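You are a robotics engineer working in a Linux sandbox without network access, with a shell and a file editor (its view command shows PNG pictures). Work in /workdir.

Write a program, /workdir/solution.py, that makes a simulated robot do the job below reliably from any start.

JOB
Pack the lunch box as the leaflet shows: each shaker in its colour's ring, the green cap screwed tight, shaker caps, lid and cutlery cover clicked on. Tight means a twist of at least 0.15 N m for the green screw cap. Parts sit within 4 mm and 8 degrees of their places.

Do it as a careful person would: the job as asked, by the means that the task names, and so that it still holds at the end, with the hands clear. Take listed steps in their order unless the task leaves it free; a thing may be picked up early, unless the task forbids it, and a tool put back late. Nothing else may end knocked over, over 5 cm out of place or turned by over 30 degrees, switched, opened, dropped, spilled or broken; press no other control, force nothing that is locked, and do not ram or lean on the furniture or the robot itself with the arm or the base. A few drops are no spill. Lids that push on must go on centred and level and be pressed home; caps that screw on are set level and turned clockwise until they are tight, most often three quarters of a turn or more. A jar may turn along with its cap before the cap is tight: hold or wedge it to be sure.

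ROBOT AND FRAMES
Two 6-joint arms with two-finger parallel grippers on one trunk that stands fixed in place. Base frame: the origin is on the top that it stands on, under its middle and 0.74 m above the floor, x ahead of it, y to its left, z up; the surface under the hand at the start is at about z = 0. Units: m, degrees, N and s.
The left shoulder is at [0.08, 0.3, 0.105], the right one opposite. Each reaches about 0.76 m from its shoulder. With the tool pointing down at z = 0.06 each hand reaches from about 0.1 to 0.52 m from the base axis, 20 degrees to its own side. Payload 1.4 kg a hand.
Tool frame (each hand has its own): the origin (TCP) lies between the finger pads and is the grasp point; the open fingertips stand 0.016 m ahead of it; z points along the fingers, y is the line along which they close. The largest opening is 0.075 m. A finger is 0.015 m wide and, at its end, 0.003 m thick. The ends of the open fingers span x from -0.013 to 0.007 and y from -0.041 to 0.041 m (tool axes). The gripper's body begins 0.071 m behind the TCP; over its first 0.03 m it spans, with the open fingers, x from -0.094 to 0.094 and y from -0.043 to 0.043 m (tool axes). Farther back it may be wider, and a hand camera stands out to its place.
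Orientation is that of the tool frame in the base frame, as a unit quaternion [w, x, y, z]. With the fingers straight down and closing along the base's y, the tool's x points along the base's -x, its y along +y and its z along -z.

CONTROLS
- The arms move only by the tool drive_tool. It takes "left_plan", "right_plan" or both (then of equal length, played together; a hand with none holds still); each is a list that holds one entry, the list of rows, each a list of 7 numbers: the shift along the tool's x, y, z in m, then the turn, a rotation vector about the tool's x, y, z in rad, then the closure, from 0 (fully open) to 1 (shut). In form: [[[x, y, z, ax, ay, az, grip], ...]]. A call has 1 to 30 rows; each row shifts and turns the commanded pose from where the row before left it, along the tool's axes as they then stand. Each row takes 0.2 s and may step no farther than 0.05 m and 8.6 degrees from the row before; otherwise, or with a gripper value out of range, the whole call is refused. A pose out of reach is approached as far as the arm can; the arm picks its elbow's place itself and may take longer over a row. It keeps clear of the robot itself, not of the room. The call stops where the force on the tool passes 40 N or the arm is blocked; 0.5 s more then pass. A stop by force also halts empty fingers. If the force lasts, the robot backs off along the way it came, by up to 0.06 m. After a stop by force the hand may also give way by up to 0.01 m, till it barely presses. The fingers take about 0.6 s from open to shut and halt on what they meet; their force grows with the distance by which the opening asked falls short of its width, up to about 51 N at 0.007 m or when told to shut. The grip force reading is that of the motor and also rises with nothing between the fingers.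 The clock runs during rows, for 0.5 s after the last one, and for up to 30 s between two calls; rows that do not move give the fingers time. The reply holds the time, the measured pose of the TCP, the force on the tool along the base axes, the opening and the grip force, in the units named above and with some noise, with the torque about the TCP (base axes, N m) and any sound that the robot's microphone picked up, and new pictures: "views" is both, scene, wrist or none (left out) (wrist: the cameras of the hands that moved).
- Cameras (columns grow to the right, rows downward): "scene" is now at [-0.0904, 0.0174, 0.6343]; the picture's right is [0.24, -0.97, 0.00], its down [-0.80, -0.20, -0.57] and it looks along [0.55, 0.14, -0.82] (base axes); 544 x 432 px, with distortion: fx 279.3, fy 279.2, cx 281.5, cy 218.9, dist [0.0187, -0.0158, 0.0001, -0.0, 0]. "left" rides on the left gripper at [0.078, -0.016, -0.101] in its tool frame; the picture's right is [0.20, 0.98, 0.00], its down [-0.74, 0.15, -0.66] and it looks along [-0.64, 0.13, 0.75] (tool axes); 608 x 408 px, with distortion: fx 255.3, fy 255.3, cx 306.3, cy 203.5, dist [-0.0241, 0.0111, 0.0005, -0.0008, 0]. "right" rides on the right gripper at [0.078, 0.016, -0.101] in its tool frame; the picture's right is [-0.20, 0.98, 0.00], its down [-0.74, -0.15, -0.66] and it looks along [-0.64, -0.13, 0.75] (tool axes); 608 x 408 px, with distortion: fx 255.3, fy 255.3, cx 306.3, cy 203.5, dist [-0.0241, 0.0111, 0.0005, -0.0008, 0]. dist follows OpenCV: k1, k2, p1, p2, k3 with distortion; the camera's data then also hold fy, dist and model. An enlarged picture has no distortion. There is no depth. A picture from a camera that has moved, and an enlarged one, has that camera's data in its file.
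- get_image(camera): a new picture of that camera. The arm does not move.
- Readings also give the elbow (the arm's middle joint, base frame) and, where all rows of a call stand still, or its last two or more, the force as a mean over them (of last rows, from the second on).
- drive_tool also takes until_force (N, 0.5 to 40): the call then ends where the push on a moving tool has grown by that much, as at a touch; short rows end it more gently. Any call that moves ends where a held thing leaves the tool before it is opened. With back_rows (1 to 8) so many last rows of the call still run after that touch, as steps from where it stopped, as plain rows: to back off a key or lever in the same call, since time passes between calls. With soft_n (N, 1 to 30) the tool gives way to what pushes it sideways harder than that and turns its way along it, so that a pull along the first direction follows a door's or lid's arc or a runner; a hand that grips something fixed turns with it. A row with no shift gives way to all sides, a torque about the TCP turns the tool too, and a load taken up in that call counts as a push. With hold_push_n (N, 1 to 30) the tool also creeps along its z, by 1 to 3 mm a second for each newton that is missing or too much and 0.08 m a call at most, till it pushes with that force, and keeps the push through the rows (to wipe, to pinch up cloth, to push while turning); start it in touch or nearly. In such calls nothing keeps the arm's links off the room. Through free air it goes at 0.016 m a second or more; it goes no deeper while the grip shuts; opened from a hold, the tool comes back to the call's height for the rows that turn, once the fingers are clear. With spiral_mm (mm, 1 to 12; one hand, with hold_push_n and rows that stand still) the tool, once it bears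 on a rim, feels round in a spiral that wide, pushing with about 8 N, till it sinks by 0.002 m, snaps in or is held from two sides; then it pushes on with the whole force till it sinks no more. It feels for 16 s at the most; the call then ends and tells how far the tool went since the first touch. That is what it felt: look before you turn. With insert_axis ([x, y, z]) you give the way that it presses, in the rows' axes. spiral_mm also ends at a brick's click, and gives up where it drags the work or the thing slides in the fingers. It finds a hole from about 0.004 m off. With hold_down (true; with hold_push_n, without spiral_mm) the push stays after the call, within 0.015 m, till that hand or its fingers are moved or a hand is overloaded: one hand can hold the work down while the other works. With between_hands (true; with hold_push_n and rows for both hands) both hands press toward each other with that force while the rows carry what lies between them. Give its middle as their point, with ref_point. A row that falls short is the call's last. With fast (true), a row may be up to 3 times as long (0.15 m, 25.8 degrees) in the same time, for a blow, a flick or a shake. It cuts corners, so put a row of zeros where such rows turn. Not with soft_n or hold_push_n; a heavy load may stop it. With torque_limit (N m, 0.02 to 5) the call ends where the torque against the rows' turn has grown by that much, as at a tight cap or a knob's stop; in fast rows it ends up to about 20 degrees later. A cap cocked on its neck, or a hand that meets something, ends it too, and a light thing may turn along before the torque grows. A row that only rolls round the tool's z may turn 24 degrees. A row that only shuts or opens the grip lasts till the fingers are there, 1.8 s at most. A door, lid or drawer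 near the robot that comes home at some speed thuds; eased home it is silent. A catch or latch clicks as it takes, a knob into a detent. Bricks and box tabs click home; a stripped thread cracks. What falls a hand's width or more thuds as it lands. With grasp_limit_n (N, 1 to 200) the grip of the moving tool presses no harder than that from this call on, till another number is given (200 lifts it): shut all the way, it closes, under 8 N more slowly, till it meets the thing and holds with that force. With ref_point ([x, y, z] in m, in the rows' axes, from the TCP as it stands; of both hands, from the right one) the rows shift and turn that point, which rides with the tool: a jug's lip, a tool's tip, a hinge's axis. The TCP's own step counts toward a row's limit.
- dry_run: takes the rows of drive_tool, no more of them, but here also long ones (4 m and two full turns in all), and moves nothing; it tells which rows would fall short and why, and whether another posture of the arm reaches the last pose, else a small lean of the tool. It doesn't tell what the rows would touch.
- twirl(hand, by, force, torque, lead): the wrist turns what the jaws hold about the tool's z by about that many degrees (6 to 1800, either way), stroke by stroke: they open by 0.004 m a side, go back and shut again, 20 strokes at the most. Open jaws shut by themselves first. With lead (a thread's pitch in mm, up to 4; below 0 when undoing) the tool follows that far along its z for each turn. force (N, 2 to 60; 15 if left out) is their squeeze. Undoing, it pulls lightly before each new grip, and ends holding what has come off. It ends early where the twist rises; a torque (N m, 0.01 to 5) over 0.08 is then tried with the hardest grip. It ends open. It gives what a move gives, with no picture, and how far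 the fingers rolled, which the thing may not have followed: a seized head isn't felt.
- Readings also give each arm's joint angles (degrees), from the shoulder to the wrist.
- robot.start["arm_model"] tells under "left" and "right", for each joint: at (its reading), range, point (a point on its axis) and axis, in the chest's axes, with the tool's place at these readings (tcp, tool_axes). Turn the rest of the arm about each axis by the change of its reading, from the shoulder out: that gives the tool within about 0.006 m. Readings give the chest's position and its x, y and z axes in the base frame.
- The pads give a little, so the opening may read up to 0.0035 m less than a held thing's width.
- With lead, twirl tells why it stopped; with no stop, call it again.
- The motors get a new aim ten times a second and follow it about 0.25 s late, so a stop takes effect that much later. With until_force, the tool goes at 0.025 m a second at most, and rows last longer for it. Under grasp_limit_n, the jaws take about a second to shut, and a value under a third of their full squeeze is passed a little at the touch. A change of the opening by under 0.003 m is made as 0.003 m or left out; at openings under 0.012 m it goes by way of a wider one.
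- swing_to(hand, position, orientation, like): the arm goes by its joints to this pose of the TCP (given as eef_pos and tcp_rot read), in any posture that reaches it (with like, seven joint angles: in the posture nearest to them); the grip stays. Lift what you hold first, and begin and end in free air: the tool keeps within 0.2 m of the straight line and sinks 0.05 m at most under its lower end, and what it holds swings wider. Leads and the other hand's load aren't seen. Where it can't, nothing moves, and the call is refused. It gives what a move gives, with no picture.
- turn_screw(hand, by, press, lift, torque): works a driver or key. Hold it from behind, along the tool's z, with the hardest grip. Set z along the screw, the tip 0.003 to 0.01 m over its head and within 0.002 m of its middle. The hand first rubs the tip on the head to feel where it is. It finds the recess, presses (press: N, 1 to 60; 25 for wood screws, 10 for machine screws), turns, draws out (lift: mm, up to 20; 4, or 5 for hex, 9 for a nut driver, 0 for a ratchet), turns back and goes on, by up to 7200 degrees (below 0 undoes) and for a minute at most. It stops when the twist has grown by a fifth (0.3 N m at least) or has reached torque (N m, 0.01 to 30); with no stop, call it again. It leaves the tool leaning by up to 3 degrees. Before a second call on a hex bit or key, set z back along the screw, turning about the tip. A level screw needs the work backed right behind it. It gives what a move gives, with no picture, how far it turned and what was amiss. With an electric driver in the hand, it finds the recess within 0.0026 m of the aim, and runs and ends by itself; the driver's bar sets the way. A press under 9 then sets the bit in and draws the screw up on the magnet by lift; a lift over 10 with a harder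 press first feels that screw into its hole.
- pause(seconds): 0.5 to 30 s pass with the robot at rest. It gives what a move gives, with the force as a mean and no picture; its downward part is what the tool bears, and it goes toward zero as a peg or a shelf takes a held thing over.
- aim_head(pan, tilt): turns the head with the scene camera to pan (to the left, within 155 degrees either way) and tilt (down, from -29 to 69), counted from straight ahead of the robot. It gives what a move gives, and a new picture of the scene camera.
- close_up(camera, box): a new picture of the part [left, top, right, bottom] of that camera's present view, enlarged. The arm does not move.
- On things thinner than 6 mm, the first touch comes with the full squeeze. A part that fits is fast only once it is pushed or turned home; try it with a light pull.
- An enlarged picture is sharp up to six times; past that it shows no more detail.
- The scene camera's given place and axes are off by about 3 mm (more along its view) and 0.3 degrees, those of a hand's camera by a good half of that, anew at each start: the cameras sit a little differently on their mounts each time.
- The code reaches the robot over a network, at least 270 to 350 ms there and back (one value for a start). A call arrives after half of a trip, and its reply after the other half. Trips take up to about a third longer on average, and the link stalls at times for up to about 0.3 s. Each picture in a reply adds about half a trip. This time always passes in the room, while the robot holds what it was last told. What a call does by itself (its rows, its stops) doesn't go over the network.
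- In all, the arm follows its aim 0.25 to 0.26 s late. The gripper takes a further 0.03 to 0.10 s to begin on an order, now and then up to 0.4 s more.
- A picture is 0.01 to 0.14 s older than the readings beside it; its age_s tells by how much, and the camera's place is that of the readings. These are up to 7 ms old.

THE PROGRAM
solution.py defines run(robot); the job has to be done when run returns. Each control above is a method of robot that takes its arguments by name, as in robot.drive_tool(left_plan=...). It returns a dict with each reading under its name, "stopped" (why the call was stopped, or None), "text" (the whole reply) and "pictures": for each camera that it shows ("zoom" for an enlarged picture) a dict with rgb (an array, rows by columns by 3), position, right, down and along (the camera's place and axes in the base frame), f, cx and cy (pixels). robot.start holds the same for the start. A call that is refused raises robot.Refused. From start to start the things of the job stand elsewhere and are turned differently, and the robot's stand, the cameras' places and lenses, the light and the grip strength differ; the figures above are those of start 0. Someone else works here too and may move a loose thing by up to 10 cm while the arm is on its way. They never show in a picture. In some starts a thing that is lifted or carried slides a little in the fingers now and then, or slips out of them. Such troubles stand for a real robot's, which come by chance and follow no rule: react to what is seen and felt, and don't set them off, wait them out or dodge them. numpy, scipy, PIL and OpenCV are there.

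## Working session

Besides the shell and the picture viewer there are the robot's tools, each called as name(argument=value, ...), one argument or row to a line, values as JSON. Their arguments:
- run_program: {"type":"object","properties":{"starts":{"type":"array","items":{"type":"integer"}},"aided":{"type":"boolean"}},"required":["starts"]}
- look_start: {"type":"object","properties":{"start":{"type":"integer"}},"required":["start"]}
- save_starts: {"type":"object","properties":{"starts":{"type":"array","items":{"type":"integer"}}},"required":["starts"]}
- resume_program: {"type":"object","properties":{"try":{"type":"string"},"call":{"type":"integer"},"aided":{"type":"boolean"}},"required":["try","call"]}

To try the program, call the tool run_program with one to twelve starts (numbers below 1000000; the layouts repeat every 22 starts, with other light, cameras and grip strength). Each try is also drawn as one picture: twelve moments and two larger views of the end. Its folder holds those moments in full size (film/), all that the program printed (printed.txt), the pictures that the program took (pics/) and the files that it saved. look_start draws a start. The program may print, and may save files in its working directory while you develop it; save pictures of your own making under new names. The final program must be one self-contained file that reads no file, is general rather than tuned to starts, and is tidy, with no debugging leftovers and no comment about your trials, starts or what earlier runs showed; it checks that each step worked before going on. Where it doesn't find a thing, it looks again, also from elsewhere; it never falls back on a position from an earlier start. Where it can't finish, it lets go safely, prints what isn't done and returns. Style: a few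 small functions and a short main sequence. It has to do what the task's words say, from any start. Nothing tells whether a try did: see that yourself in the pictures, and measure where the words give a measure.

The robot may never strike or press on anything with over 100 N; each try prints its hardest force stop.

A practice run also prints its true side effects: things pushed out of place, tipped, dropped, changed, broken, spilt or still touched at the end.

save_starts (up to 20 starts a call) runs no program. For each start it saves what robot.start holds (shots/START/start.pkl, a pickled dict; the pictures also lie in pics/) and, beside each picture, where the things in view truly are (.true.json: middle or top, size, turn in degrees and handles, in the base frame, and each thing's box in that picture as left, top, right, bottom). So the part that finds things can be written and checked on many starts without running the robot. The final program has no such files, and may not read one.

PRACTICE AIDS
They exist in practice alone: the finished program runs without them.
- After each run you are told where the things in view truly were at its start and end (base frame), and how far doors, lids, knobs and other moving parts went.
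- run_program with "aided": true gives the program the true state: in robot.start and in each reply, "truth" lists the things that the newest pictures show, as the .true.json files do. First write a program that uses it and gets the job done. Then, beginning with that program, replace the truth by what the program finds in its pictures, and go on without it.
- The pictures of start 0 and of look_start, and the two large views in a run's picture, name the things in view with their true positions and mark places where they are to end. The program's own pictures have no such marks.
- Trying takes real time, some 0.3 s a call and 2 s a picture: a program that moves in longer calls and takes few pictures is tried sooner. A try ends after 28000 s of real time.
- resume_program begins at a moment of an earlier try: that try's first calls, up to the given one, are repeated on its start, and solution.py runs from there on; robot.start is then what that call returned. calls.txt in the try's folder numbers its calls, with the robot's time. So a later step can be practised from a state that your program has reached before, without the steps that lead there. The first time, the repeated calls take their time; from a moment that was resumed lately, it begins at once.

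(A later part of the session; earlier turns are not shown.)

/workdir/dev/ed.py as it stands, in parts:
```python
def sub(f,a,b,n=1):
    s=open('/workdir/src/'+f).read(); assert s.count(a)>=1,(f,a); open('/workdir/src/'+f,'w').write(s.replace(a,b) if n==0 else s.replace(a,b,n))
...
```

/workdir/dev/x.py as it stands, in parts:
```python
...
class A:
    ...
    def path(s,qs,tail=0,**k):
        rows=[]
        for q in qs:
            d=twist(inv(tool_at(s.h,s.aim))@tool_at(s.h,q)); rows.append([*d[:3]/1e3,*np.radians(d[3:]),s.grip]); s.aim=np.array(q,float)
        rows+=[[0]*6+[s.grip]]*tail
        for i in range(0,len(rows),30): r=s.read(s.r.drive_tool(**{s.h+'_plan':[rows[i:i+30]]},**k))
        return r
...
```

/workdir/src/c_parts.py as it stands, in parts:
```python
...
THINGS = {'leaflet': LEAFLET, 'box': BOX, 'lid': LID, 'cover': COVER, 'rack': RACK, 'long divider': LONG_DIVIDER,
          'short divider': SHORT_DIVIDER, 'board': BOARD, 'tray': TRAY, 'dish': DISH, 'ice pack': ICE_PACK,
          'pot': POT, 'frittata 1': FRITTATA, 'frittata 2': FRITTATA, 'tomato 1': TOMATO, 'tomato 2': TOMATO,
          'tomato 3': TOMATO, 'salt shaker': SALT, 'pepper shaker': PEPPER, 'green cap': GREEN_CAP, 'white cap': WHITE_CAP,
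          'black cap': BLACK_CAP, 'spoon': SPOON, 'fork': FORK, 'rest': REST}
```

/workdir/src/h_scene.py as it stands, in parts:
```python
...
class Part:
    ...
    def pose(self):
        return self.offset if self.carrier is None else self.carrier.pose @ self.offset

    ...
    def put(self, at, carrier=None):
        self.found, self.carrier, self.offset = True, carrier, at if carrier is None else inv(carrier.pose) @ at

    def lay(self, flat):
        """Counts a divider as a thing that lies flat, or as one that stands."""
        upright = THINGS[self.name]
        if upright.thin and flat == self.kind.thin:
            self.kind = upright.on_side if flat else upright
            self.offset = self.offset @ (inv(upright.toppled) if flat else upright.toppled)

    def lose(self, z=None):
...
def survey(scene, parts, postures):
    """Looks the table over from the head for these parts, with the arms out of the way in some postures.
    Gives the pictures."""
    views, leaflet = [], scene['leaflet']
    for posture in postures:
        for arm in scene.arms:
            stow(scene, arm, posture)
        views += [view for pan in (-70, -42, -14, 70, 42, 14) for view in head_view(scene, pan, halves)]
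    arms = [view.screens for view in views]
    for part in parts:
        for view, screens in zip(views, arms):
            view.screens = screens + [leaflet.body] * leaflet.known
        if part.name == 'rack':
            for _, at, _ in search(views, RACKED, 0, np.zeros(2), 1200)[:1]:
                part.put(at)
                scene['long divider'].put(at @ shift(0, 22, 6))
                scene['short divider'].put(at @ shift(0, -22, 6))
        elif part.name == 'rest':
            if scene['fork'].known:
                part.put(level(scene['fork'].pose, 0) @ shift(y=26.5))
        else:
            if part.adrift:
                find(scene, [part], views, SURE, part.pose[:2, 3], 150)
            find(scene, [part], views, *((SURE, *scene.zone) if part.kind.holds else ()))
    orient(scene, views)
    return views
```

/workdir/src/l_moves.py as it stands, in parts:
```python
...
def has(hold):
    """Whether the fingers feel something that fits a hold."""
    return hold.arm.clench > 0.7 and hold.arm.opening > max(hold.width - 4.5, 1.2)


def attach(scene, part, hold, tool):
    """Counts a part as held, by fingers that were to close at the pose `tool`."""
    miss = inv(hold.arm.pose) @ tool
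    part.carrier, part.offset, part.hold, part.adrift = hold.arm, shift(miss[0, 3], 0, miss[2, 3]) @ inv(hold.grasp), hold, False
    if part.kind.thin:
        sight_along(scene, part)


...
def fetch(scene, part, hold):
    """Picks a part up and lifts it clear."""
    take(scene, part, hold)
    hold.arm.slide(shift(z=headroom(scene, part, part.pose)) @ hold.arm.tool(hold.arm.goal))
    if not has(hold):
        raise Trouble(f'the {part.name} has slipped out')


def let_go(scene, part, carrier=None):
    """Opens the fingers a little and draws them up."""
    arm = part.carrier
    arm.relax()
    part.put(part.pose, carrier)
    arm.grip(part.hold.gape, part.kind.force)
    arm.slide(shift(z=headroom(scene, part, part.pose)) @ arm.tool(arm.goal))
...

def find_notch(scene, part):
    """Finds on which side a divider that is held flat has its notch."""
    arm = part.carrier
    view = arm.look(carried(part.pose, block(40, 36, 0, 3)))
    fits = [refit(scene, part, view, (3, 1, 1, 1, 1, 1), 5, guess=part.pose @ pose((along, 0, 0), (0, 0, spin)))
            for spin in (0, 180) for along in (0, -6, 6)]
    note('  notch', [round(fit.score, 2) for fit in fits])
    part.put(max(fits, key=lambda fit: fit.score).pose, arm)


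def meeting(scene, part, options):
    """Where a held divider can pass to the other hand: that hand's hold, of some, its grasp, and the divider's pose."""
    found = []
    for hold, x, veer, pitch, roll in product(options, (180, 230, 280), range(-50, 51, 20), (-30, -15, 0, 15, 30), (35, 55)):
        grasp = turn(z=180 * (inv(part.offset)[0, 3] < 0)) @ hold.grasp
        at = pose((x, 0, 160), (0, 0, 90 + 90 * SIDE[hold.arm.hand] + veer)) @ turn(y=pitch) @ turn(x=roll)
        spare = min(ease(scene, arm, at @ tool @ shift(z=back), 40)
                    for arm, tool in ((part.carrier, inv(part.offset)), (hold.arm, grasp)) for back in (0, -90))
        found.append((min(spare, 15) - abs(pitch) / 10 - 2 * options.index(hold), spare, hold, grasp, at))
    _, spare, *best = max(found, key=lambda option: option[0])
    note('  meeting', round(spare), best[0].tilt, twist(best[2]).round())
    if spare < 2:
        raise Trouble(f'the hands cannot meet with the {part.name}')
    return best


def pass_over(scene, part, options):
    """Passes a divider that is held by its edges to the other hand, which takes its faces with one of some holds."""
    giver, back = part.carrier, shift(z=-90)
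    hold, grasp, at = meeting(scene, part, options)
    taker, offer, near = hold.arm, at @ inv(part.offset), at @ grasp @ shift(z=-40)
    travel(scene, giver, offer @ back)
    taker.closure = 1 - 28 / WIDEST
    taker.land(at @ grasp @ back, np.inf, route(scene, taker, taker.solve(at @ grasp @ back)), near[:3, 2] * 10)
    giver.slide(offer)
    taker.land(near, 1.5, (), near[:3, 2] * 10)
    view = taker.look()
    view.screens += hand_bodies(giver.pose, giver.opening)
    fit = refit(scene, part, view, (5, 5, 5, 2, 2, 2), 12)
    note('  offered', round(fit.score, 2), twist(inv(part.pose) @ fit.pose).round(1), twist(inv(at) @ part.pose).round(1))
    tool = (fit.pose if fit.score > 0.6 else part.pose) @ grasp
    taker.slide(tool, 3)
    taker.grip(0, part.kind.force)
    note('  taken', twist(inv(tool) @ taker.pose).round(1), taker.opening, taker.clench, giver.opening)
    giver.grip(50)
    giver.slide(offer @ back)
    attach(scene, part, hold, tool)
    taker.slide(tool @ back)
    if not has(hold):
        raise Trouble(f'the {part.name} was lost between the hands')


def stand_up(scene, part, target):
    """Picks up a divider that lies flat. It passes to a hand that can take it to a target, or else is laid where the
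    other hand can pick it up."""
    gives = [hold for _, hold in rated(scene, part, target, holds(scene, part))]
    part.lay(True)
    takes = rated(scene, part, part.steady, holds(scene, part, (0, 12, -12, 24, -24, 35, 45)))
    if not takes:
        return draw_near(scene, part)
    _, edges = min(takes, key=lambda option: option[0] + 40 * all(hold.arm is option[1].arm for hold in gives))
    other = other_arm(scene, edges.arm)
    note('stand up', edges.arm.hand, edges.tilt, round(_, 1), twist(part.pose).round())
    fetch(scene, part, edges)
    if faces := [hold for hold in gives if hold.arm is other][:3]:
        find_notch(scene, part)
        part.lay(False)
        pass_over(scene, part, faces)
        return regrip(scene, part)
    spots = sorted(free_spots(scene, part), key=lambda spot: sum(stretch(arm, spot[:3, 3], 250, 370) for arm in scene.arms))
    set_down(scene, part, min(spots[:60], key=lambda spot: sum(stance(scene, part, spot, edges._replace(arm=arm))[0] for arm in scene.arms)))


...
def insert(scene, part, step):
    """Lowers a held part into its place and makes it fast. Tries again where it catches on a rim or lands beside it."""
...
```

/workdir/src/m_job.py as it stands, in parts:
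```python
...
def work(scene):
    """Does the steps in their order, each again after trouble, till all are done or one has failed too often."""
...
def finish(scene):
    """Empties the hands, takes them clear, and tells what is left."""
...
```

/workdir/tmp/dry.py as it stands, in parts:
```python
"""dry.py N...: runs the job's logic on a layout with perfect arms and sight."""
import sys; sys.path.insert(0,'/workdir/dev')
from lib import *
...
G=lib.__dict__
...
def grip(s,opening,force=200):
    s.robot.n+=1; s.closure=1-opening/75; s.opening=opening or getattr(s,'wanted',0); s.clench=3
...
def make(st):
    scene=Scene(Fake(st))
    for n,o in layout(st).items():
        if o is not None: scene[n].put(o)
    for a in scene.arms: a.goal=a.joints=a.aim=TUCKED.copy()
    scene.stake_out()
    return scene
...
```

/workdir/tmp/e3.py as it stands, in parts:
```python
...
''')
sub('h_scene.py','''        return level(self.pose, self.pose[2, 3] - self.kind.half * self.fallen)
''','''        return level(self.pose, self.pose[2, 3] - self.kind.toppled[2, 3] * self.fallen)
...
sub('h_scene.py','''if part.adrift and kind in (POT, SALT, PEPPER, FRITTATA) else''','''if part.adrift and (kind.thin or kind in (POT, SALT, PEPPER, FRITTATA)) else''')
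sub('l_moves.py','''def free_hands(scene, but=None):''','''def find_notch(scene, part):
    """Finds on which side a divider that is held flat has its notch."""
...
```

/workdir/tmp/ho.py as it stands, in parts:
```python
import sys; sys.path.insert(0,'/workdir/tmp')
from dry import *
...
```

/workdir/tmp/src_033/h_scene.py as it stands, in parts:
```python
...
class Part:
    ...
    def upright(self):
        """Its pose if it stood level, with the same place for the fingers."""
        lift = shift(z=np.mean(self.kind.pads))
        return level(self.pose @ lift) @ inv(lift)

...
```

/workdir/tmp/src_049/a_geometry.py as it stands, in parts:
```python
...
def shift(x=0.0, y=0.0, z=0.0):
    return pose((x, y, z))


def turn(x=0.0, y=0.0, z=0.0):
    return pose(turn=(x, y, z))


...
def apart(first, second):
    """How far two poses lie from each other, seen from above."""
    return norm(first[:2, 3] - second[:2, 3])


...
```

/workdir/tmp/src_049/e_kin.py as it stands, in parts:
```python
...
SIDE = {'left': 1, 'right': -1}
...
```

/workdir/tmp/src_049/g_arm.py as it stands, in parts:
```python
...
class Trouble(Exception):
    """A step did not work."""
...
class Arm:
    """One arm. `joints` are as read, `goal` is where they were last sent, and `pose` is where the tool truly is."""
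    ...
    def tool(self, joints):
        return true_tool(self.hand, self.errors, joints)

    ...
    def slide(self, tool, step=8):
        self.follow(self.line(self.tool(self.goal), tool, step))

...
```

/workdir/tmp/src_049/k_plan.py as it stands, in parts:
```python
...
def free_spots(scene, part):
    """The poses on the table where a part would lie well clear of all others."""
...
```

```bash
cd /workdir; cat > tmp/e4.py <<'EOF'
import sys; sys.path.insert(0,'/workdir/dev')
from ed import *
sub('h_scene.py','''            self.kind = upright.on_side if flat else upright
            self.offset = self.offset @ (inv(upright.toppled) if flat else upright.toppled)
''','''            frame = turn(z=180 * (self.pose[2, 1] < 0)) @ inv(upright.toppled) if flat else upright.toppled
            self.kind, self.offset = upright.on_side if flat else upright, self.offset @ frame
''')
sub('l_moves.py','''        grasp = turn(z=180 * (inv(part.offset)[0, 3] < 0)) @ hold.grasp
        at = pose((x, 0, 160), (0, 0, 90 + 90 * SIDE[hold.arm.hand] + veer)) @ turn(y=pitch) @ turn(x=roll)
''','''        grasp = THINGS[part.name].toppled @ turn(z=180 * (inv(part.offset)[0, 3] < 0)) @ hold.grasp
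        at = pose((x, 0, 170), (0, 0, 90 + 90 * SIDE[hold.arm.hand] + veer)) @ turn(y=pitch) @ turn(x=-roll)
''')
sub('l_moves.py','''    giver.grip(50)
    giver.slide(offer @ back)
    attach(scene, part, hold, tool)
    taker.slide(tool @ back)
    if not has(hold):
        raise Trouble(f'the {part.name} was lost between the hands')
''','''    if not has(hold):
        taker.grip(28)
        taker.slide(tool @ back)
        raise Trouble(f'the {taker.hand} hand missed the {part.name}')
    giver.grip(50)
    part.lay(False)
    attach(scene, part, hold, tool)
    giver.slide(offer @ back)
    taker.slide(tool @ back)
''')
sub('l_moves.py','''        find_notch(scene, part)
        part.lay(False)
''','''        find_notch(scene, part)
''')
EOF
python3 tmp/e4.py; cat > tmp/dryflat.py <<'EOF'
import sys; sys.path.insert(0,'/workdir/tmp')
import dry
from dry import *
class F:
    score=0
G.update(find_notch=lambda s,p:p.put(p.pose@turn(z=180*FLIP),p.carrier),refit=lambda *a,**k:F,hand_bodies=lambda *a:[] if len(a)==2 and STUB else _hb(*a))
_hb=hand_bodies; STUB=False
class V_:
    def __init__(s): s.screens=[]
Arm.look=lambda s,p=None:V_()
def settle(s,tool,soft=False):
    s.slide(shift(z=max(0,-tool[2,3]+14 if tool[2,3]<5 else 0))@tool); return s.pose[2,3]-tool[2,3]
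Arm.settle=settle
_pr=G['note']
def pr2(*a):
    if a and a[0] in('stand up','  meeting','  regrip'): dry.out.append(' '.join(map(str,a)))
    elif a and 'Traceback' in str(a[0]): print(a[0])
    else: _pr(*a)
G['note']=G['print']=pr2
_po=pass_over
def po(scene,part,options):
    options[0].arm.wanted=3; _po(scene,part,options)
G['pass_over']=po
G['STEPS'][2:]=[]
rng=np.random.default_rng(int(sys.argv[1]))
for st in map(int,sys.argv[2:]):
    dry.out=[]; scene=make(st); t=time.time(); FLIP=rng.integers(2)
    for n in ('long divider','short divider'):
        p=scene[n]; p.lay(True); S=free_spots(scene,p); r=scene['rack'].pose
        S=sorted(S,key=lambda s:apart(s,r)+rng.random()*100); p.put(S[0]); p.lay(False); p.adrift=True
    work(scene); finish(scene)
    print(st,'%.0fs'%(time.time()-t),' '.join(dry.out))
EOF
(python3 tmp/dryflat.py 1 0 1 2 3 4 5 6 7 8 9 10 > tmp/df1.txt 2>&1 &  python3 tmp/dryflat.py 2 11 12 13 14 15 16 17 18 19 20 21 > tmp/df2.txt 2>&1; wait); cat tmp/df1.txt tmp/df2.txt | sed 's/  */ /g' | cut -c1-620
```

```text
Traceback (most recent call last):
 File "/workdir/src/m_job.py", line 104, in work
 pack(scene, step)
 ~~~~^^^^^^^^^^^^^
 File "/workdir/src/m_job.py", line 81, in pack
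 bring(scene, step)
 ~~~~~^^^^^^^^^^^^^
 File "/workdir/src/m_job.py", line 56, in bring
 stand_up(scene, part, base.pose @ step.offset)
 ~~~~~~~~^^^^^^^^^^^^^^^^^^^^^^^^^^^^^^^^^^^^^^
 File "/workdir/src/l_moves.py", line 454, in stand_up
 pass_over(scene, part, faces)
 ~~~~~~~~~^^^^^^^^^^^^^^^^^^^^
 File "/workdir/tmp/dryflat.py", line 22, in po
 options[0].arm.wanted=3; _po(scene,part,options)
 ~~~^^^^^^^^^^^^^^^^^^^^
 File "/workdir/src/l_moves.py", line 414, in pass_over
 hold, grasp, at = meeting(scene, part, options)
 ~~~~~~~^^^^^^^^^^^^^^^^^^^^^^
 File "/workdir/src/l_moves.py", line 403, in meeting
 found.append((min(spare, 15) - abs(pitch) / 10 - 2 * options.index(hold), spare, hold, grasp, at))
 ~~~~~~~~~~~~~^^^^^^
ValueError: The truth value of an array with more than one element is ambiguous. Use a.any() or a.all()

Traceback (most recent call last):
 File "/workdir/src/m_job.py", line 104, in work
 pack(scene, step)
 ~~~~^^^^^^^^^^^^^
 File "/workdir/src/m_job.py", line 81, in pack
 bring(scene, step)
 ~~~~~^^^^^^^^^^^^^
 File "/workdir/src/m_job.py", line 56, in bring
 stand_up(scene, part, base.pose @ step.offset)
 ~~~~~~~~^^^^^^^^^^^^^^^^^^^^^^^^^^^^^^^^^^^^^^
 File "/workdir/src/l_moves.py", line 454, in stand_up
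 pass_over(scene, part, faces)
 ~~~~~~~~~^^^^^^^^^^^^^^^^^^^^
 File "/workdir/tmp/dryflat.py", line 22, in po
 options[0].arm.wanted=3; _po(scene,part,options)
 ~~~^^^^^^^^^^^^^^^^^^^^
 File "/workdir/src/l_moves.py", line 414, in pass_over
 hold, grasp, at = meeting(scene, part, options)
 ~~~~~~~^^^^^^^^^^^^^^^^^^^^^^
 File "/workdir/src/l_moves.py", line 403, in meeting
 found.append((min(spare, 15) - abs(pitch) / 10 - 2 * options.index(hold), spare, hold, grasp, at))
 ~~~~~~~~~~~~~^^^^^^
ValueError: The truth value of an array with more than one element is ambiguous. Use a.any() or a.all()

Traceback (most recent call last):
 File "/workdir/src/m_job.py", line 104, in work
 pack(scene, step)
 ~~~~^^^^^^^^^^^^^
 File "/workdir/src/m_job.py", line 81, in pack
 bring(scene, step)
 ~~~~~^^^^^^^^^^^^^
 File "/workdir/src/m_job.py", line 56, in bring
 stand_up(scene, part, base.pose @ step.offset)
 ~~~~~~~~^^^^^^^^^^^^^^^^^^^^^^^^^^^^^^^^^^^^^^
 File "/workdir/src/l_moves.py", line 454, in stand_up
 pass_over(scene, part, faces)
 ~~~~~~~~~^^^^^^^^^^^^^^^^^^^^
 File "/workdir/tmp/dryflat.py", line 22, in po
 options[0].arm.wanted=3; _po(scene,part,options)
 ~~~^^^^^^^^^^^^^^^^^^^^
 File "/workdir/src/l_moves.py", line 414, in pass_over
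 hold, grasp, at = meeting(scene, part, options)
 ~~~~~~~^^^^^^^^^^^^^^^^^^^^^^
 File "/workdir/src/l_moves.py", line 403, in meeting
 found.append((min(spare, 15) - abs(pitch) / 10 - 2 * options.index(hold), spare, hold, grasp, at))
 ~~~~~~~~~~~~~^^^^^^
ValueError: The truth value of an array with more than one element is ambiguous. Use a.any() or a.all()

Traceback (most recent call last):
 File "/workdir/src/m_job.py", line 104, in work
 pack(scene, step)
 ~~~~^^^^^^^^^^^^^
 File "/workdir/src/m_job.py", line 81, in pack
 bring(scene, step)
 ~~~~~^^^^^^^^^^^^^
 File "/workdir/src/m_job.py", line 56, in bring
 stand_up(scene, part, base.pose @ step.offset)
 ~~~~~~~~^^^^^^^^^^^^^^^^^^^^^^^^^^^^^^^^^^^^^^
 File "/workdir/src/l_moves.py", line 454, in stand_up
 pass_over(scene, part, faces)
 ~~~~~~~~~^^^^^^^^^^^^^^^^^^^^
 File "/workdir/tmp/dryflat.py", line 22, in po
 options[0].arm.wanted=3; _po(scene,part,options)
 ~~~^^^^^^^^^^^^^^^^^^^^
 File "/workdir/src/l_moves.py", line 414, in pass_over
 hold, grasp, at = meeting(scene, part, options)
 ~~~~~~~^^^^^^^^^^^^^^^^^^^^^^
 File "/workdir/src/l_moves.py", line 403, in meeting
 found.append((min(spare, 15) - abs(pitch) / 10 - 2 * options.index(hold), spare, hold, grasp, at))
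 ~~~~~~~~~~~~~^^^^^^
ValueError: The truth value of an array with more than one element is ambiguous. Use a.any() or a.all()

Traceback (most recent call last):
 File "/workdir/src/m_job.py", line 104, in work
 pack(scene, step)
 ~~~~^^^^^^^^^^^^^
 File "/workdir/src/m_job.py", line 81, in pack
 bring(scene, step)
 ~~~~~^^^^^^^^^^^^^
 File "/workdir/src/m_job.py", line 56, in bring
 stand_up(scene, part, base.pose @ step.offset)
 ~~~~~~~~^^^^^^^^^^^^^^^^^^^^^^^^^^^^^^^^^^^^^^
 File "/workdir/src/l_moves.py", line 454, in stand_up
 pass_over(scene, part, faces)
 ~~~~~~~~~^^^^^^^^^^^^^^^^^^^^
 File "/workdir/tmp/dryflat.py", line 22, in po
 options[0].arm.wanted=3; _po(scene,part,options)
 ~~~^^^^^^^^^^^^^^^^^^^^
 File "/workdir/src/l_moves.py", line 414, in pass_over
 hold, grasp, at = meeting(scene, part, options)
 ~~~~~~~^^^^^^^^^^^^^^^^^^^^^^
 File "/workdir/src/l_moves.py", line 403, in meeting
 found.append((min(spare, 15) - abs(pitch) / 10 - 2 * options.index(hold), spare, hold, grasp, at))
 ~~~~~~~~~~~~~^^^^^^
ValueError: The truth value of an array with more than one element is ambiguous. Use a.any() or a.all()

Traceback (most recent call last):
 File "/workdir/src/m_job.py", line 104, in work
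 pack(scene, step)
 ~~~~^^^^^^^^^^^^^
 File "/workdir/src/m_job.py", line 81, in pack
 bring(scene, step)
 ~~~~~^^^^^^^^^^^^^
 File "/workdir/src/m_job.py", line 56, in bring
 stand_up(scene, part, base.pose @ step.offset)
 ~~~~~~~~^^^^^^^^^^^^^^^^^^^^^^^^^^^^^^^^^^^^^^
 File "/workdir/src/l_moves.py", line 454, in stand_up
 pass_over(scene, part, faces)
 ~~~~~~~~~^^^^^^^^^^^^^^^^^^^^
 File "/workdir/tmp/dryflat.py", line 22, in po
 options[0].arm.wanted=3; _po(scene,part,options)
 ~~~^^^^^^^^^^^^^^^^^^^^
 File "/workdir/src/l_moves.py", line 414, in pass_over
 hold, grasp, at = meeting(scene, part, options)
 ~~~~~~~^^^^^^^^^^^^^^^^^^^^^^
 File "/workdir/src/l_moves.py", line 403, in meeting
 found.append((min(spare, 15) - abs(pitch) / 10 - 2 * options.index(hold), spare, hold, grasp, at))
 ~~~~~~~~~~~~~^^^^^^
ValueError: The truth value of an array with more than one element is ambiguous. Use a.any() or a.all()

Traceback (most recent call last):
 File "/workdir/src/m_job.py", line 104, in work
 pack(scene, step)
 ~~~~^^^^^^^^^^^^^
 File "/workdir/src/m_job.py", line 81, in pack
 bring(scene, step)
 ~~~~~^^^^^^^^^^^^^
 File "/workdir/src/m_job.py", line 56, in bring
 stand_up(scene, part, base.pose @ step.offset)
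 ~~~~~~~~^^^^^^^^^^^^^^^^^^^^^^^^^^^^^^^^^^^^^^
 File "/workdir/src/l_moves.py", line 454, in stand_up
 pass_over(scene, part, faces)
 ~~~~~~~~~^^^^^^^^^^^^^^^^^^^^
 File "/workdir/tmp/dryflat.py", line 22, in po
 options[0].arm.wanted=3; _po(scene,part,options)
 ~~~^^^^^^^^^^^^^^^^^^^^
 File "/workdir/src/l_moves.py", line 414, in pass_over
 hold, grasp, at = meeting(scene, part, options)
 ~~~~~~~^^^^^^^^^^^^^^^^^^^^^^
 File "/workdir/src/l_moves.py", line 403, in meeting
 found.append((min(spare, 15) - abs(pitch) / 10 - 2 * options.index(hold), spare, hold, grasp, at))
 ~~~~~~~~~~~~~^^^^^^
ValueError: The truth value of an array with more than one element is ambiguous. Use a.any() or a.all()

Traceback (most recent call last):
 File "/workdir/src/m_job.py", line 104, in work
 pack(scene, step)
 ~~~~^^^^^^^^^^^^^
 File "/workdir/src/m_job.py", line 81, in pack
 bring(scene, step)
 ~~~~~^^^^^^^^^^^^^
 File "/workdir/src/m_job.py", line 56, in bring
 stand_up(scene, part, base.pose @ step.offset)
 ~~~~~~~~^^^^^^^^^^^^^^^^^^^^^^^^^^^^^^^^^^^^^^
 File "/workdir/src/l_moves.py", line 454, in stand_up
 pass_over(scene, part, faces)
 ~~~~~~~~~^^^^^^^^^^^^^^^^^^^^
 File "/workdir/tmp/dryflat.py", line 22, in po
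 options[0].arm.wanted=3; _po(scene,part,options)
 ~~~^^^^^^^^^^^^^^^^^^^^
 File "/workdir/src/l_moves.py", line 414, in pass_over
 hold, grasp, at = meeting(scene, part, options)
 ~~~~~~~^^^^^^^^^^^^^^^^^^^^^^
 File "/workdir/src/l_moves.py", line 403, in meeting
 found.append((min(spare, 15) - abs(pitch) / 10 - 2 * options.index(hold), spare, hold, grasp, at))
 ~~~~~~~~~~~~~^^^^^^
ValueError: The truth value of an array with more than one element is ambiguous. Use a.any() or a.all()

Traceback (most recent call last):
 File "/workdir/src/m_job.py", line 104, in work
 pack(scene, step)
 ~~~~^^^^^^^^^^^^^
 File "/workdir/src/m_job.py", line 81, in pack
 bring(scene, step)
 ~~~~~^^^^^^^^^^^^^
 File "/workdir/src/m_job.py", line 56, in bring
 stand_up(scene, part, base.pose @ step.offset)
 ~~~~~~~~^^^^^^^^^^^^^^^^^^^^^^^^^^^^^^^^^^^^^^
 File "/workdir/src/l_moves.py", line 454, in stand_up
 pass_over(scene, part, faces)
 ~~~~~~~~~^^^^^^^^^^^^^^^^^^^^
 File "/workdir/tmp/dryflat.py", line 22, in po
 options[0].arm.wanted=3; _po(scene,part,options)
 ~~~^^^^^^^^^^^^^^^^^^^^
 File "/workdir/src/l_moves.py", line 414, in pass_over
 hold, grasp, at = meeting(scene, part, options)
 ~~~~~~~^^^^^^^^^^^^^^^^^^^^^^
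 File "/workdir/src/l_moves.py", line 403, in meeting
 found.append((min(spare, 15) - abs(pitch) / 10 - 2 * options.index(hold), spare, hold, grasp, at))
 ~~~~~~~~~~~~~^^^^^^
ValueError: The truth value of an array with more than one element is ambiguous. Use a.any() or a.all()

Traceback (most recent call last):
 File "/workdir/src/m_job.py", line 104, in work
 pack(scene, step)
 ~~~~^^^^^^^^^^^^^
 File "/workdir/src/m_job.py", line 81, in pack
 bring(scene, step)
 ~~~~~^^^^^^^^^^^^^
 File "/workdir/src/m_job.py", line 56, in bring
 stand_up(scene, part, base.pose @ step.offset)
 ~~~~~~~~^^^^^^^^^^^^^^^^^^^^^^^^^^^^^^^^^^^^^^
 File "/workdir/src/l_moves.py", line 454, in stand_up
 pass_over(scene, part, faces)
 ~~~~~~~~~^^^^^^^^^^^^^^^^^^^^
 File "/workdir/tmp/dryflat.py", line 22, in po
 options[0].arm.wanted=3; _po(scene,part,options)
 ~~~^^^^^^^^^^^^^^^^^^^^
 File "/workdir/src/l_moves.py", line 414, in pass_over
 hold, grasp, at = meeting(scene, part, options)
 ~~~~~~~^^^^^^^^^^^^^^^^^^^^^^
 File "/workdir/src/l_moves.py", line 403, in meeting
 found.append((min(spare, 15) - abs(pitch) / 10 - 2 * options.index(hold), spare, hold, grasp, at))
 ~~~~~~~~~~~~~^^^^^^
ValueError: The truth value of an array with more than one element is ambiguous. Use a.any() or a.all()

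0 4s stand up left 0 1.2 [240. 420. 0. 0. 0. 0.] !!Trouble: The truth value of an array with more than one element is ambiguous. Use a.any() or a.all() stand up left 0 1.2 [240. 420. 0. 0. 0. -0.] !!Trouble: The truth value of an array with more than one element is ambiguous. Use a.any() or a.all() stand up left 0 1.2 [240. 420. 0. 0. -0. -0.] !!Trouble: The truth value of an array with more than one element is ambiguous. Use a.any() or a.all() stand up left 0 1.2 [240. 420. 0. 0. 0. -0.] !!Trouble: The truth value of an array with more than one element is ambiguous. Use a.any() or a.all() stand up left 0 1.2 [24
Traceback (most recent call last):
 File "/workdir/src/m_job.py", line 104, in work
 pack(scene, step)
 ~~~~^^^^^^^^^^^^^
 File "/workdir/src/m_job.py", line 81, in pack
 bring(scene, step)
 ~~~~~^^^^^^^^^^^^^
 File "/workdir/src/m_job.py", line 56, in bring
 stand_up(scene, part, base.pose @ step.offset)
 ~~~~~~~~^^^^^^^^^^^^^^^^^^^^^^^^^^^^^^^^^^^^^^
 File "/workdir/src/l_moves.py", line 454, in stand_up
 pass_over(scene, part, faces)
 ~~~~~~~~~^^^^^^^^^^^^^^^^^^^^
 File "/workdir/tmp/dryflat.py", line 22, in po
 options[0].arm.wanted=3; _po(scene,part,options)
 ~~~^^^^^^^^^^^^^^^^^^^^
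 File "/workdir/src/l_moves.py", line 414, in pass_over
 hold, grasp, at = meeting(scene, part, options)
 ~~~~~~~^^^^^^^^^^^^^^^^^^^^^^
 File "/workdir/src/l_moves.py", line 403, in meeting
 found.append((min(spare, 15) - abs(pitch) / 10 - 2 * options.index(hold), spare, hold, grasp, at))
 ~~~~~~~~~~~~~^^^^^^
ValueError: The truth value of an array with more than one element is ambiguous. Use a.any() or a.all()

1 8s stand up right 35 6.9 [140. 240. 0. 0. 0. 90.] !!Trouble: The truth value of an array with more than one element is ambiguous. Use a.any() or a.all() !range !crowd -102 !range !crowd -94 !range !crowd -123 !!Trouble: no hand can get at the long divider !!Trouble: no hand can get at the long divider !!Trouble: no hand can get at the long divider !!Trouble: no hand can get at the long divider !!Trouble: no hand can get at the long divider !!Trouble: no hand can get at the long divider !!Trouble: no hand can get at the long divider !!Trouble: no hand can get at the long divider !!Trouble: no hand can get at the
2 41s stand up left 0 0.9 [500. 460. 0. 0. 0. 90.] stand up left 0 0.8 [480. 420. 0. 0. 0. 60.] stand up left 0 0.8 [480. 420. 0. 0. 0. 60.] stand up left 0 0.8 [480. 420. 0. 0. 0. 60.] stand up left 0 0.8 [480. 420. 0. 0. 0. 60.] !!Trouble: the long divider needs too many holds stand up left 0 0.8 [480. 420. 0. 0. 0. 60.] stand up left 0 0.8 [480. 420. 0. 0. 0. 60.] stand up left 0 0.8 [480. 420. 0. 0. 0. 60.] stand up left 0 0.8 [480. 420. 0. 0. 0. 60.] stand up left 0 0.8 [480. 420. 0. 0. 0. 60.] !!Trouble: the long divider needs too many holds stand up left 0 0.8 [480. 420. 0. 0. 0. 60.] stand up left 0 0.8 [
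3 32s stand up left 0 0.8 [380. 620. 0. 0. 0. 90.] stand up left 0 0.7 [360. 620. 0. 0. 0. 90.] stand up left 0 0.7 [360. 620. 0. -0. -0. 90.] stand up left 0 0.7 [360. 620. 0. -0. 0. 90.] stand up left 0 0.7 [360. 620. 0. -0. 0. 90.] !!Trouble: the long divider needs too many holds stand up left 0 0.7 [360. 620. 0. -0. -0. 90.] stand up left 0 0.7 [360. 620. 0. -0. 0. 90.] stand up left 0 0.7 [360. 620. 0. -0. -0. 90.] stand up left 0 0.7 [360. 620. 0. -0. 0. 90.] stand up left 0 0.7 [360. 620. 0. -0. -0. 90.] !!Trouble: the long divider needs too many holds stand up left 0 0.7 [360. 620. 0. -0. 0. 90.] stand up
Traceback (most recent call last):
 File "/workdir/src/m_job.py", line 104, in work
 pack(scene, step)
 ~~~~^^^^^^^^^^^^^
 File "/workdir/src/m_job.py", line 81, in pack
 bring(scene, step)
 ~~~~~^^^^^^^^^^^^^
 File "/workdir/src/m_job.py", line 56, in bring
 stand_up(scene, part, base.pose @ step.offset)
 ~~~~~~~~^^^^^^^^^^^^^^^^^^^^^^^^^^^^^^^^^^^^^^
 File "/workdir/src/l_moves.py", line 454, in stand_up
 pass_over(scene, part, faces)
 ~~~~~~~~~^^^^^^^^^^^^^^^^^^^^
 File "/workdir/tmp/dryflat.py", line 22, in po
 options[0].arm.wanted=3; _po(scene,part,options)
 ~~~^^^^^^^^^^^^^^^^^^^^
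 File "/workdir/src/l_moves.py", line 414, in pass_over
 hold, grasp, at = meeting(scene, part, options)
 ~~~~~~~^^^^^^^^^^^^^^^^^^^^^^
 File "/workdir/src/l_moves.py", line 403, in meeting
 found.append((min(spare, 15) - abs(pitch) / 10 - 2 * options.index(hold), spare, hold, grasp, at))
 ~~~~~~~~~~~~~^^^^^^
ValueError: The truth value of an array with more than one element is ambiguous. Use a.any() or a.all()

Traceback (most recent call last):
 File "/workdir/src/m_job.py", line 104, in work
 pack(scene, step)
 ~~~~^^^^^^^^^^^^^
 File "/workdir/src/m_job.py", line 81, in pack
 bring(scene, step)
 ~~~~~^^^^^^^^^^^^^
 File "/workdir/src/m_job.py", line 56, in bring
 stand_up(scene, part, base.pose @ step.offset)
 ~~~~~~~~^^^^^^^^^^^^^^^^^^^^^^^^^^^^^^^^^^^^^^
 File "/workdir/src/l_moves.py", line 454, in stand_up
< truncated lines 304-1896 >
 stand_up(scene, part, base.pose @ step.offset)
 ~~~~~~~~^^^^^^^^^^^^^^^^^^^^^^^^^^^^^^^^^^^^^^
 File "/workdir/src/l_moves.py", line 454, in stand_up
 pass_over(scene, part, faces)
 ~~~~~~~~~^^^^^^^^^^^^^^^^^^^^
 File "/workdir/tmp/dryflat.py", line 22, in po
 options[0].arm.wanted=3; _po(scene,part,options)
 ~~~^^^^^^^^^^^^^^^^^^^^
 File "/workdir/src/l_moves.py", line 414, in pass_over
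 hold, grasp, at = meeting(scene, part, options)
 ~~~~~~~^^^^^^^^^^^^^^^^^^^^^^
 File "/workdir/src/l_moves.py", line 403, in meeting
 found.append((min(spare, 15) - abs(pitch) / 10 - 2 * options.index(hold), spare, hold, grasp, at))
 ~~~~~~~~~~~~~^^^^^^
ValueError: The truth value of an array with more than one element is ambiguous. Use a.any() or a.all()

Traceback (most recent call last):
 File "/workdir/src/m_job.py", line 104, in work
 pack(scene, step)
 ~~~~^^^^^^^^^^^^^
 File "/workdir/src/m_job.py", line 81, in pack
 bring(scene, step)
 ~~~~~^^^^^^^^^^^^^
 File "/workdir/src/m_job.py", line 56, in bring
 stand_up(scene, part, base.pose @ step.offset)
 ~~~~~~~~^^^^^^^^^^^^^^^^^^^^^^^^^^^^^^^^^^^^^^
 File "/workdir/src/l_moves.py", line 454, in stand_up
 pass_over(scene, part, faces)
 ~~~~~~~~~^^^^^^^^^^^^^^^^^^^^
 File "/workdir/tmp/dryflat.py", line 22, in po
 options[0].arm.wanted=3; _po(scene,part,options)
 ~~~^^^^^^^^^^^^^^^^^^^^
 File "/workdir/src/l_moves.py", line 414, in pass_over
 hold, grasp, at = meeting(scene, part, options)
 ~~~~~~~^^^^^^^^^^^^^^^^^^^^^^
 File "/workdir/src/l_moves.py", line 403, in meeting
 found.append((min(spare, 15) - abs(pitch) / 10 - 2 * options.index(hold), spare, hold, grasp, at))
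 ~~~~~~~~~~~~~^^^^^^
ValueError: The truth value of an array with more than one element is ambiguous. Use a.any() or a.all()

Traceback (most recent call last):
 File "/workdir/src/m_job.py", line 104, in work
 pack(scene, step)
 ~~~~^^^^^^^^^^^^^
 File "/workdir/src/m_job.py", line 81, in pack
 bring(scene, step)
 ~~~~~^^^^^^^^^^^^^
 File "/workdir/src/m_job.py", line 56, in bring
 stand_up(scene, part, base.pose @ step.offset)
 ~~~~~~~~^^^^^^^^^^^^^^^^^^^^^^^^^^^^^^^^^^^^^^
 File "/workdir/src/l_moves.py", line 454, in stand_up
 pass_over(scene, part, faces)
 ~~~~~~~~~^^^^^^^^^^^^^^^^^^^^
 File "/workdir/tmp/dryflat.py", line 22, in po
 options[0].arm.wanted=3; _po(scene,part,options)
 ~~~^^^^^^^^^^^^^^^^^^^^
 File "/workdir/src/l_moves.py", line 414, in pass_over
 hold, grasp, at = meeting(scene, part, options)
 ~~~~~~~^^^^^^^^^^^^^^^^^^^^^^
 File "/workdir/src/l_moves.py", line 403, in meeting
 found.append((min(spare, 15) - abs(pitch) / 10 - 2 * options.index(hold), spare, hold, grasp, at))
 ~~~~~~~~~~~~~^^^^^^
ValueError: The truth value of an array with more than one element is ambiguous. Use a.any() or a.all()

14 5s stand up left 0 0.7 [340. 620. 0. 0. 0. 60.] stand up right 0 0.8 [180. 40. 0. -0. -0. -60.] !!Trouble: The truth value of an array with more than one element is ambiguous. Use a.any() or a.all() !range !range !range stand up right 0 0.8 [180. 40. 0. 0. -0. 120.] !!Trouble: The truth value of an array with more than one element is ambiguous. Use a.any() or a.all() !range !range !range stand up right 0 0.8 [180. 40. 0. -0. 0. 120.] !!Trouble: The truth value of an array with more than one element is ambiguous. Use a.any() or a.all() !range !range !range stand up right 0 0.8 [180. 40. 0. 0. 0. 120.] !!Trouble
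Traceback (most recent call last):
 File "/workdir/src/m_job.py", line 104, in work
 pack(scene, step)
 ~~~~^^^^^^^^^^^^^
 File "/workdir/src/m_job.py", line 81, in pack
 bring(scene, step)
 ~~~~~^^^^^^^^^^^^^
 File "/workdir/src/m_job.py", line 56, in bring
 stand_up(scene, part, base.pose @ step.offset)
 ~~~~~~~~^^^^^^^^^^^^^^^^^^^^^^^^^^^^^^^^^^^^^^
 File "/workdir/src/l_moves.py", line 454, in stand_up
 pass_over(scene, part, faces)
 ~~~~~~~~~^^^^^^^^^^^^^^^^^^^^
 File "/workdir/tmp/dryflat.py", line 22, in po
 options[0].arm.wanted=3; _po(scene,part,options)
 ~~~^^^^^^^^^^^^^^^^^^^^
 File "/workdir/src/l_moves.py", line 414, in pass_over
 hold, grasp, at = meeting(scene, part, options)
 ~~~~~~~^^^^^^^^^^^^^^^^^^^^^^
 File "/workdir/src/l_moves.py", line 403, in meeting
 found.append((min(spare, 15) - abs(pitch) / 10 - 2 * options.index(hold), spare, hold, grasp, at))
 ~~~~~~~~~~~~~^^^^^^
ValueError: The truth value of an array with more than one element is ambiguous. Use a.any() or a.all()

Traceback (most recent call last):
 File "/workdir/src/m_job.py", line 104, in work
 pack(scene, step)
 ~~~~^^^^^^^^^^^^^
 File "/workdir/src/m_job.py", line 81, in pack
 bring(scene, step)
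 ~~~~~^^^^^^^^^^^^^
 File "/workdir/src/m_job.py", line 56, in bring
 stand_up(scene, part, base.pose @ step.offset)
 ~~~~~~~~^^^^^^^^^^^^^^^^^^^^^^^^^^^^^^^^^^^^^^
 File "/workdir/src/l_moves.py", line 454, in stand_up
 pass_over(scene, part, faces)
 ~~~~~~~~~^^^^^^^^^^^^^^^^^^^^
 File "/workdir/tmp/dryflat.py", line 22, in po
 options[0].arm.wanted=3; _po(scene,part,options)
 ~~~^^^^^^^^^^^^^^^^^^^^
 File "/workdir/src/l_moves.py", line 414, in pass_over
 hold, grasp, at = meeting(scene, part, options)
 ~~~~~~~^^^^^^^^^^^^^^^^^^^^^^
 File "/workdir/src/l_moves.py", line 403, in meeting
 found.append((min(spare, 15) - abs(pitch) / 10 - 2 * options.index(hold), spare, hold, grasp, at))
 ~~~~~~~~~~~~~^^^^^^
ValueError: The truth value of an array with more than one element is ambiguous. Use a.any() or a.all()

Traceback (most recent call last):
 File "/workdir/src/m_job.py", line 104, in work
 pack(scene, step)
 ~~~~^^^^^^^^^^^^^
 File "/workdir/src/m_job.py", line 81, in pack
 bring(scene, step)
 ~~~~~^^^^^^^^^^^^^
 File "/workdir/src/m_job.py", line 56, in bring
 stand_up(scene, part, base.pose @ step.offset)
 ~~~~~~~~^^^^^^^^^^^^^^^^^^^^^^^^^^^^^^^^^^^^^^
 File "/workdir/src/l_moves.py", line 454, in stand_up
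 pass_over(scene, part, faces)
 ~~~~~~~~~^^^^^^^^^^^^^^^^^^^^
 File "/workdir/tmp/dryflat.py", line 22, in po
 options[0].arm.wanted=3; _po(scene,part,options)
 ~~~^^^^^^^^^^^^^^^^^^^^
 File "/workdir/src/l_moves.py", line 414, in pass_over
 hold, grasp, at = meeting(scene, part, options)
 ~~~~~~~^^^^^^^^^^^^^^^^^^^^^^
 File "/workdir/src/l_moves.py", line 403, in meeting
 found.append((min(spare, 15) - abs(pitch) / 10 - 2 * options.index(hold), spare, hold, grasp, at))
 ~~~~~~~~~~~~~^^^^^^
ValueError: The truth value of an array with more than one element is ambiguous. Use a.any() or a.all()

Traceback (most recent call last):
 File "/workdir/src/m_job.py", line 104, in work
 pack(scene, step)
 ~~~~^^^^^^^^^^^^^
 File "/workdir/src/m_job.py", line 81, in pack
 bring(scene, step)
 ~~~~~^^^^^^^^^^^^^
 File "/workdir/src/m_job.py", line 56, in bring
 stand_up(scene, part, base.pose @ step.offset)
 ~~~~~~~~^^^^^^^^^^^^^^^^^^^^^^^^^^^^^^^^^^^^^^
 File "/workdir/src/l_moves.py", line 454, in stand_up
 pass_over(scene, part, faces)
 ~~~~~~~~~^^^^^^^^^^^^^^^^^^^^
 File "/workdir/tmp/dryflat.py", line 22, in po
 options[0].arm.wanted=3; _po(scene,part,options)
 ~~~^^^^^^^^^^^^^^^^^^^^
 File "/workdir/src/l_moves.py", line 414, in pass_over
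 hold, grasp, at = meeting(scene, part, options)
 ~~~~~~~^^^^^^^^^^^^^^^^^^^^^^
 File "/workdir/src/l_moves.py", line 403, in meeting
 found.append((min(spare, 15) - abs(pitch) / 10 - 2 * options.index(hold), spare, hold, grasp, at))
 ~~~~~~~~~~~~~^^^^^^
ValueError: The truth value of an array with more than one element is ambiguous. Use a.any() or a.all()

Traceback (most recent call last):
 File "/workdir/src/m_job.py", line 104, in work
 pack(scene, step)
 ~~~~^^^^^^^^^^^^^
 File "/workdir/src/m_job.py", line 81, in pack
 bring(scene, step)
 ~~~~~^^^^^^^^^^^^^
 File "/workdir/src/m_job.py", line 56, in bring
 stand_up(scene, part, base.pose @ step.offset)
 ~~~~~~~~^^^^^^^^^^^^^^^^^^^^^^^^^^^^^^^^^^^^^^
 File "/workdir/src/l_moves.py", line 454, in stand_up
 pass_over(scene, part, faces)
 ~~~~~~~~~^^^^^^^^^^^^^^^^^^^^
 File "/workdir/tmp/dryflat.py", line 22, in po
 options[0].arm.wanted=3; _po(scene,part,options)
 ~~~^^^^^^^^^^^^^^^^^^^^
 File "/workdir/src/l_moves.py", line 414, in pass_over
 hold, grasp, at = meeting(scene, part, options)
 ~~~~~~~^^^^^^^^^^^^^^^^^^^^^^
 File "/workdir/src/l_moves.py", line 403, in meeting
 found.append((min(spare, 15) - abs(pitch) / 10 - 2 * options.index(hold), spare, hold, grasp, at))
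 ~~~~~~~~~~~~~^^^^^^
ValueError: The truth value of an array with more than one element is ambiguous. Use a.any() or a.all()

Traceback (most recent call last):
 File "/workdir/src/m_job.py", line 104, in work
 pack(scene, step)
 ~~~~^^^^^^^^^^^^^
 File "/workdir/src/m_job.py", line 81, in pack
 bring(scene, step)
 ~~~~~^^^^^^^^^^^^^
 File "/workdir/src/m_job.py", line 56, in bring
 stand_up(scene, part, base.pose @ step.offset)
 ~~~~~~~~^^^^^^^^^^^^^^^^^^^^^^^^^^^^^^^^^^^^^^
 File "/workdir/src/l_moves.py", line 454, in stand_up
 pass_over(scene, part, faces)
 ~~~~~~~~~^^^^^^^^^^^^^^^^^^^^
 File "/workdir/tmp/dryflat.py", line 22, in po
 options[0].arm.wanted=3; _po(scene,part,options)
 ~~~^^^^^^^^^^^^^^^^^^^^
 File "/workdir/src/l_moves.py", line 414, in pass_over
 hold, grasp, at = meeting(scene, part, options)
 ~~~~~~~^^^^^^^^^^^^^^^^^^^^^^
 File "/workdir/src/l_moves.py", line 403, in meeting
 found.append((min(spare, 15) - abs(pitch) / 10 - 2 * options.index(hold), spare, hold, grasp, at))
 ~~~~~~~~~~~~~^^^^^^
ValueError: The truth value of an array with more than one element is ambiguous. Use a.any() or a.all()

Traceback (most recent call last):
 File "/workdir/src/m_job.py", line 104, in work
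 pack(scene, step)
 ~~~~^^^^^^^^^^^^^
 File "/workdir/src/m_job.py", line 81, in pack
 bring(scene, step)
 ~~~~~^^^^^^^^^^^^^
 File "/workdir/src/m_job.py", line 56, in bring
 stand_up(scene, part, base.pose @ step.offset)
 ~~~~~~~~^^^^^^^^^^^^^^^^^^^^^^^^^^^^^^^^^^^^^^
 File "/workdir/src/l_moves.py", line 454, in stand_up
 pass_over(scene, part, faces)
 ~~~~~~~~~^^^^^^^^^^^^^^^^^^^^
 File "/workdir/tmp/dryflat.py", line 22, in po
 options[0].arm.wanted=3; _po(scene,part,options)
 ~~~^^^^^^^^^^^^^^^^^^^^
 File "/workdir/src/l_moves.py", line 414, in pass_over
 hold, grasp, at = meeting(scene, part, options)
 ~~~~~~~^^^^^^^^^^^^^^^^^^^^^^
 File "/workdir/src/l_moves.py", line 403, in meeting
 found.append((min(spare, 15) - abs(pitch) / 10 - 2 * options.index(hold), spare, hold, grasp, at))
 ~~~~~~~~~~~~~^^^^^^
ValueError: The truth value of an array with more than one element is ambiguous. Use a.any() or a.all()

Traceback (most recent call last):
 File "/workdir/src/m_job.py", line 104, in work
 pack(scene, step)
 ~~~~^^^^^^^^^^^^^
 File "/workdir/src/m_job.py", line 81, in pack
 bring(scene, step)
 ~~~~~^^^^^^^^^^^^^
 File "/workdir/src/m_job.py", line 56, in bring
 stand_up(scene, part, base.pose @ step.offset)
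 ~~~~~~~~^^^^^^^^^^^^^^^^^^^^^^^^^^^^^^^^^^^^^^
 File "/workdir/src/l_moves.py", line 454, in stand_up
 pass_over(scene, part, faces)
 ~~~~~~~~~^^^^^^^^^^^^^^^^^^^^
 File "/workdir/tmp/dryflat.py", line 22, in po
 options[0].arm.wanted=3; _po(scene,part,options)
 ~~~^^^^^^^^^^^^^^^^^^^^
 File "/workdir/src/l_moves.py", line 414, in pass_over
 hold, grasp, at = meeting(scene, part, options)
 ~~~~~~~^^^^^^^^^^^^^^^^^^^^^^
 File "/workdir/src/l_moves.py", line 403, in meeting
 found.append((min(spare, 15) - abs(pitch) / 10 - 2 * options.index(hold), spare, hold, grasp, at))
 ~~~~~~~~~~~~~^^^^^^
ValueError: The truth value of an array with more than one element is ambiguous. Use a.any() or a.all()

Traceback (most recent call last):
 File "/workdir/src/m_job.py", line 104, in work
 pack(scene, step)
 ~~~~^^^^^^^^^^^^^
 File "/workdir/src/m_job.py", line 81, in pack
 bring(scene, step)
 ~~~~~^^^^^^^^^^^^^
 File "/workdir/src/m_job.py", line 56, in bring
 stand_up(scene, part, base.pose @ step.offset)
 ~~~~~~~~^^^^^^^^^^^^^^^^^^^^^^^^^^^^^^^^^^^^^^
 File "/workdir/src/l_moves.py", line 454, in stand_up
 pass_over(scene, part, faces)
 ~~~~~~~~~^^^^^^^^^^^^^^^^^^^^
 File "/workdir/tmp/dryflat.py", line 22, in po
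 options[0].arm.wanted=3; _po(scene,part,options)
 ~~~^^^^^^^^^^^^^^^^^^^^
 File "/workdir/src/l_moves.py", line 414, in pass_over
 hold, grasp, at = meeting(scene, part, options)
 ~~~~~~~^^^^^^^^^^^^^^^^^^^^^^
 File "/workdir/src/l_moves.py", line 403, in meeting
 found.append((min(spare, 15) - abs(pitch) / 10 - 2 * options.index(hold), spare, hold, grasp, at))
 ~~~~~~~~~~~~~^^^^^^
ValueError: The truth value of an array with more than one element is ambiguous. Use a.any() or a.all()

Traceback (most recent call last):
 File "/workdir/src/m_job.py", line 104, in work
 pack(scene, step)
 ~~~~^^^^^^^^^^^^^
 File "/workdir/src/m_job.py", line 81, in pack
 bring(scene, step)
 ~~~~~^^^^^^^^^^^^^
 File "/workdir/src/m_job.py", line 56, in bring
 stand_up(scene, part, base.pose @ step.offset)
 ~~~~~~~~^^^^^^^^^^^^^^^^^^^^^^^^^^^^^^^^^^^^^^
 File "/workdir/src/l_moves.py", line 454, in stand_up
 pass_over(scene, part, faces)
 ~~~~~~~~~^^^^^^^^^^^^^^^^^^^^
 File "/workdir/tmp/dryflat.py", line 22, in po
 options[0].arm.wanted=3; _po(scene,part,options)
 ~~~^^^^^^^^^^^^^^^^^^^^
 File "/workdir/src/l_moves.py", line 414, in pass_over
 hold, grasp, at = meeting(scene, part, options)
 ~~~~~~~^^^^^^^^^^^^^^^^^^^^^^
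 File "/workdir/src/l_moves.py", line 403, in meeting
 found.append((min(spare, 15) - abs(pitch) / 10 - 2 * options.index(hold), spare, hold, grasp, at))
 ~~~~~~~~~~~~~^^^^^^
ValueError: The truth value of an array with more than one element is ambiguous. Use a.any() or a.all()

15 6s stand up left 0 0.9 [500. 420. 0. 0. 0. 90.] stand up right 0 0.7 [240. 60. 0. 0. -0. 30.] !!Trouble: The truth value of an array with more than one element is ambiguous. Use a.any() or a.all() !range !range !range stand up right 0 0.7 [240. 60. 0. -0. -0. 30.] !!Trouble: The truth value of an array with more than one element is ambiguous. Use a.any() or a.all() !range !range !range stand up right 0 0.7 [240. 60. 0. -0. -0. 30.] !!Trouble: The truth value of an array with more than one element is ambiguous. Use a.any() or a.all() !range !range !range stand up right 0 0.7 [240. 60. 0. 0. -0. 30.] !!Trouble: 
16 33s stand up left 12 1.5 [400. 700. 0. 0. 0. 90.] stand up left 12 1.5 [400. 700. 0. -0. -0. 90.] stand up left 12 1.5 [400. 700. 0. -0. -0. 90.] stand up left 12 1.5 [400. 700. 0. -0. -0. 90.] stand up left 12 1.5 [400. 700. 0. -0. -0. 90.] !!Trouble: the long divider needs too many holds stand up left 12 1.5 [400. 700. 0. -0. -0. 90.] stand up left 12 1.5 [400. 700. 0. -0. -0. 90.] stand up left 12 1.5 [400. 700. 0. -0. -0. 90.] stand up left 12 1.5 [400. 700. 0. -0. -0. 90.] stand up left 12 1.5 [400. 700. 0. -0. -0. 90.] !!Trouble: the long divider needs too many holds stand up left 12 1.5 [400. 700. 0. -0
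Traceback (most recent call last):
 File "/workdir/tmp/dryflat.py", line 30, in <module>
 S=sorted(S,key=lambda s:apart(s,r)+rng.random()*100); p.put(S[0]); p.lay(False); p.adrift=True
 ~^^^
IndexError: list index out of range
```

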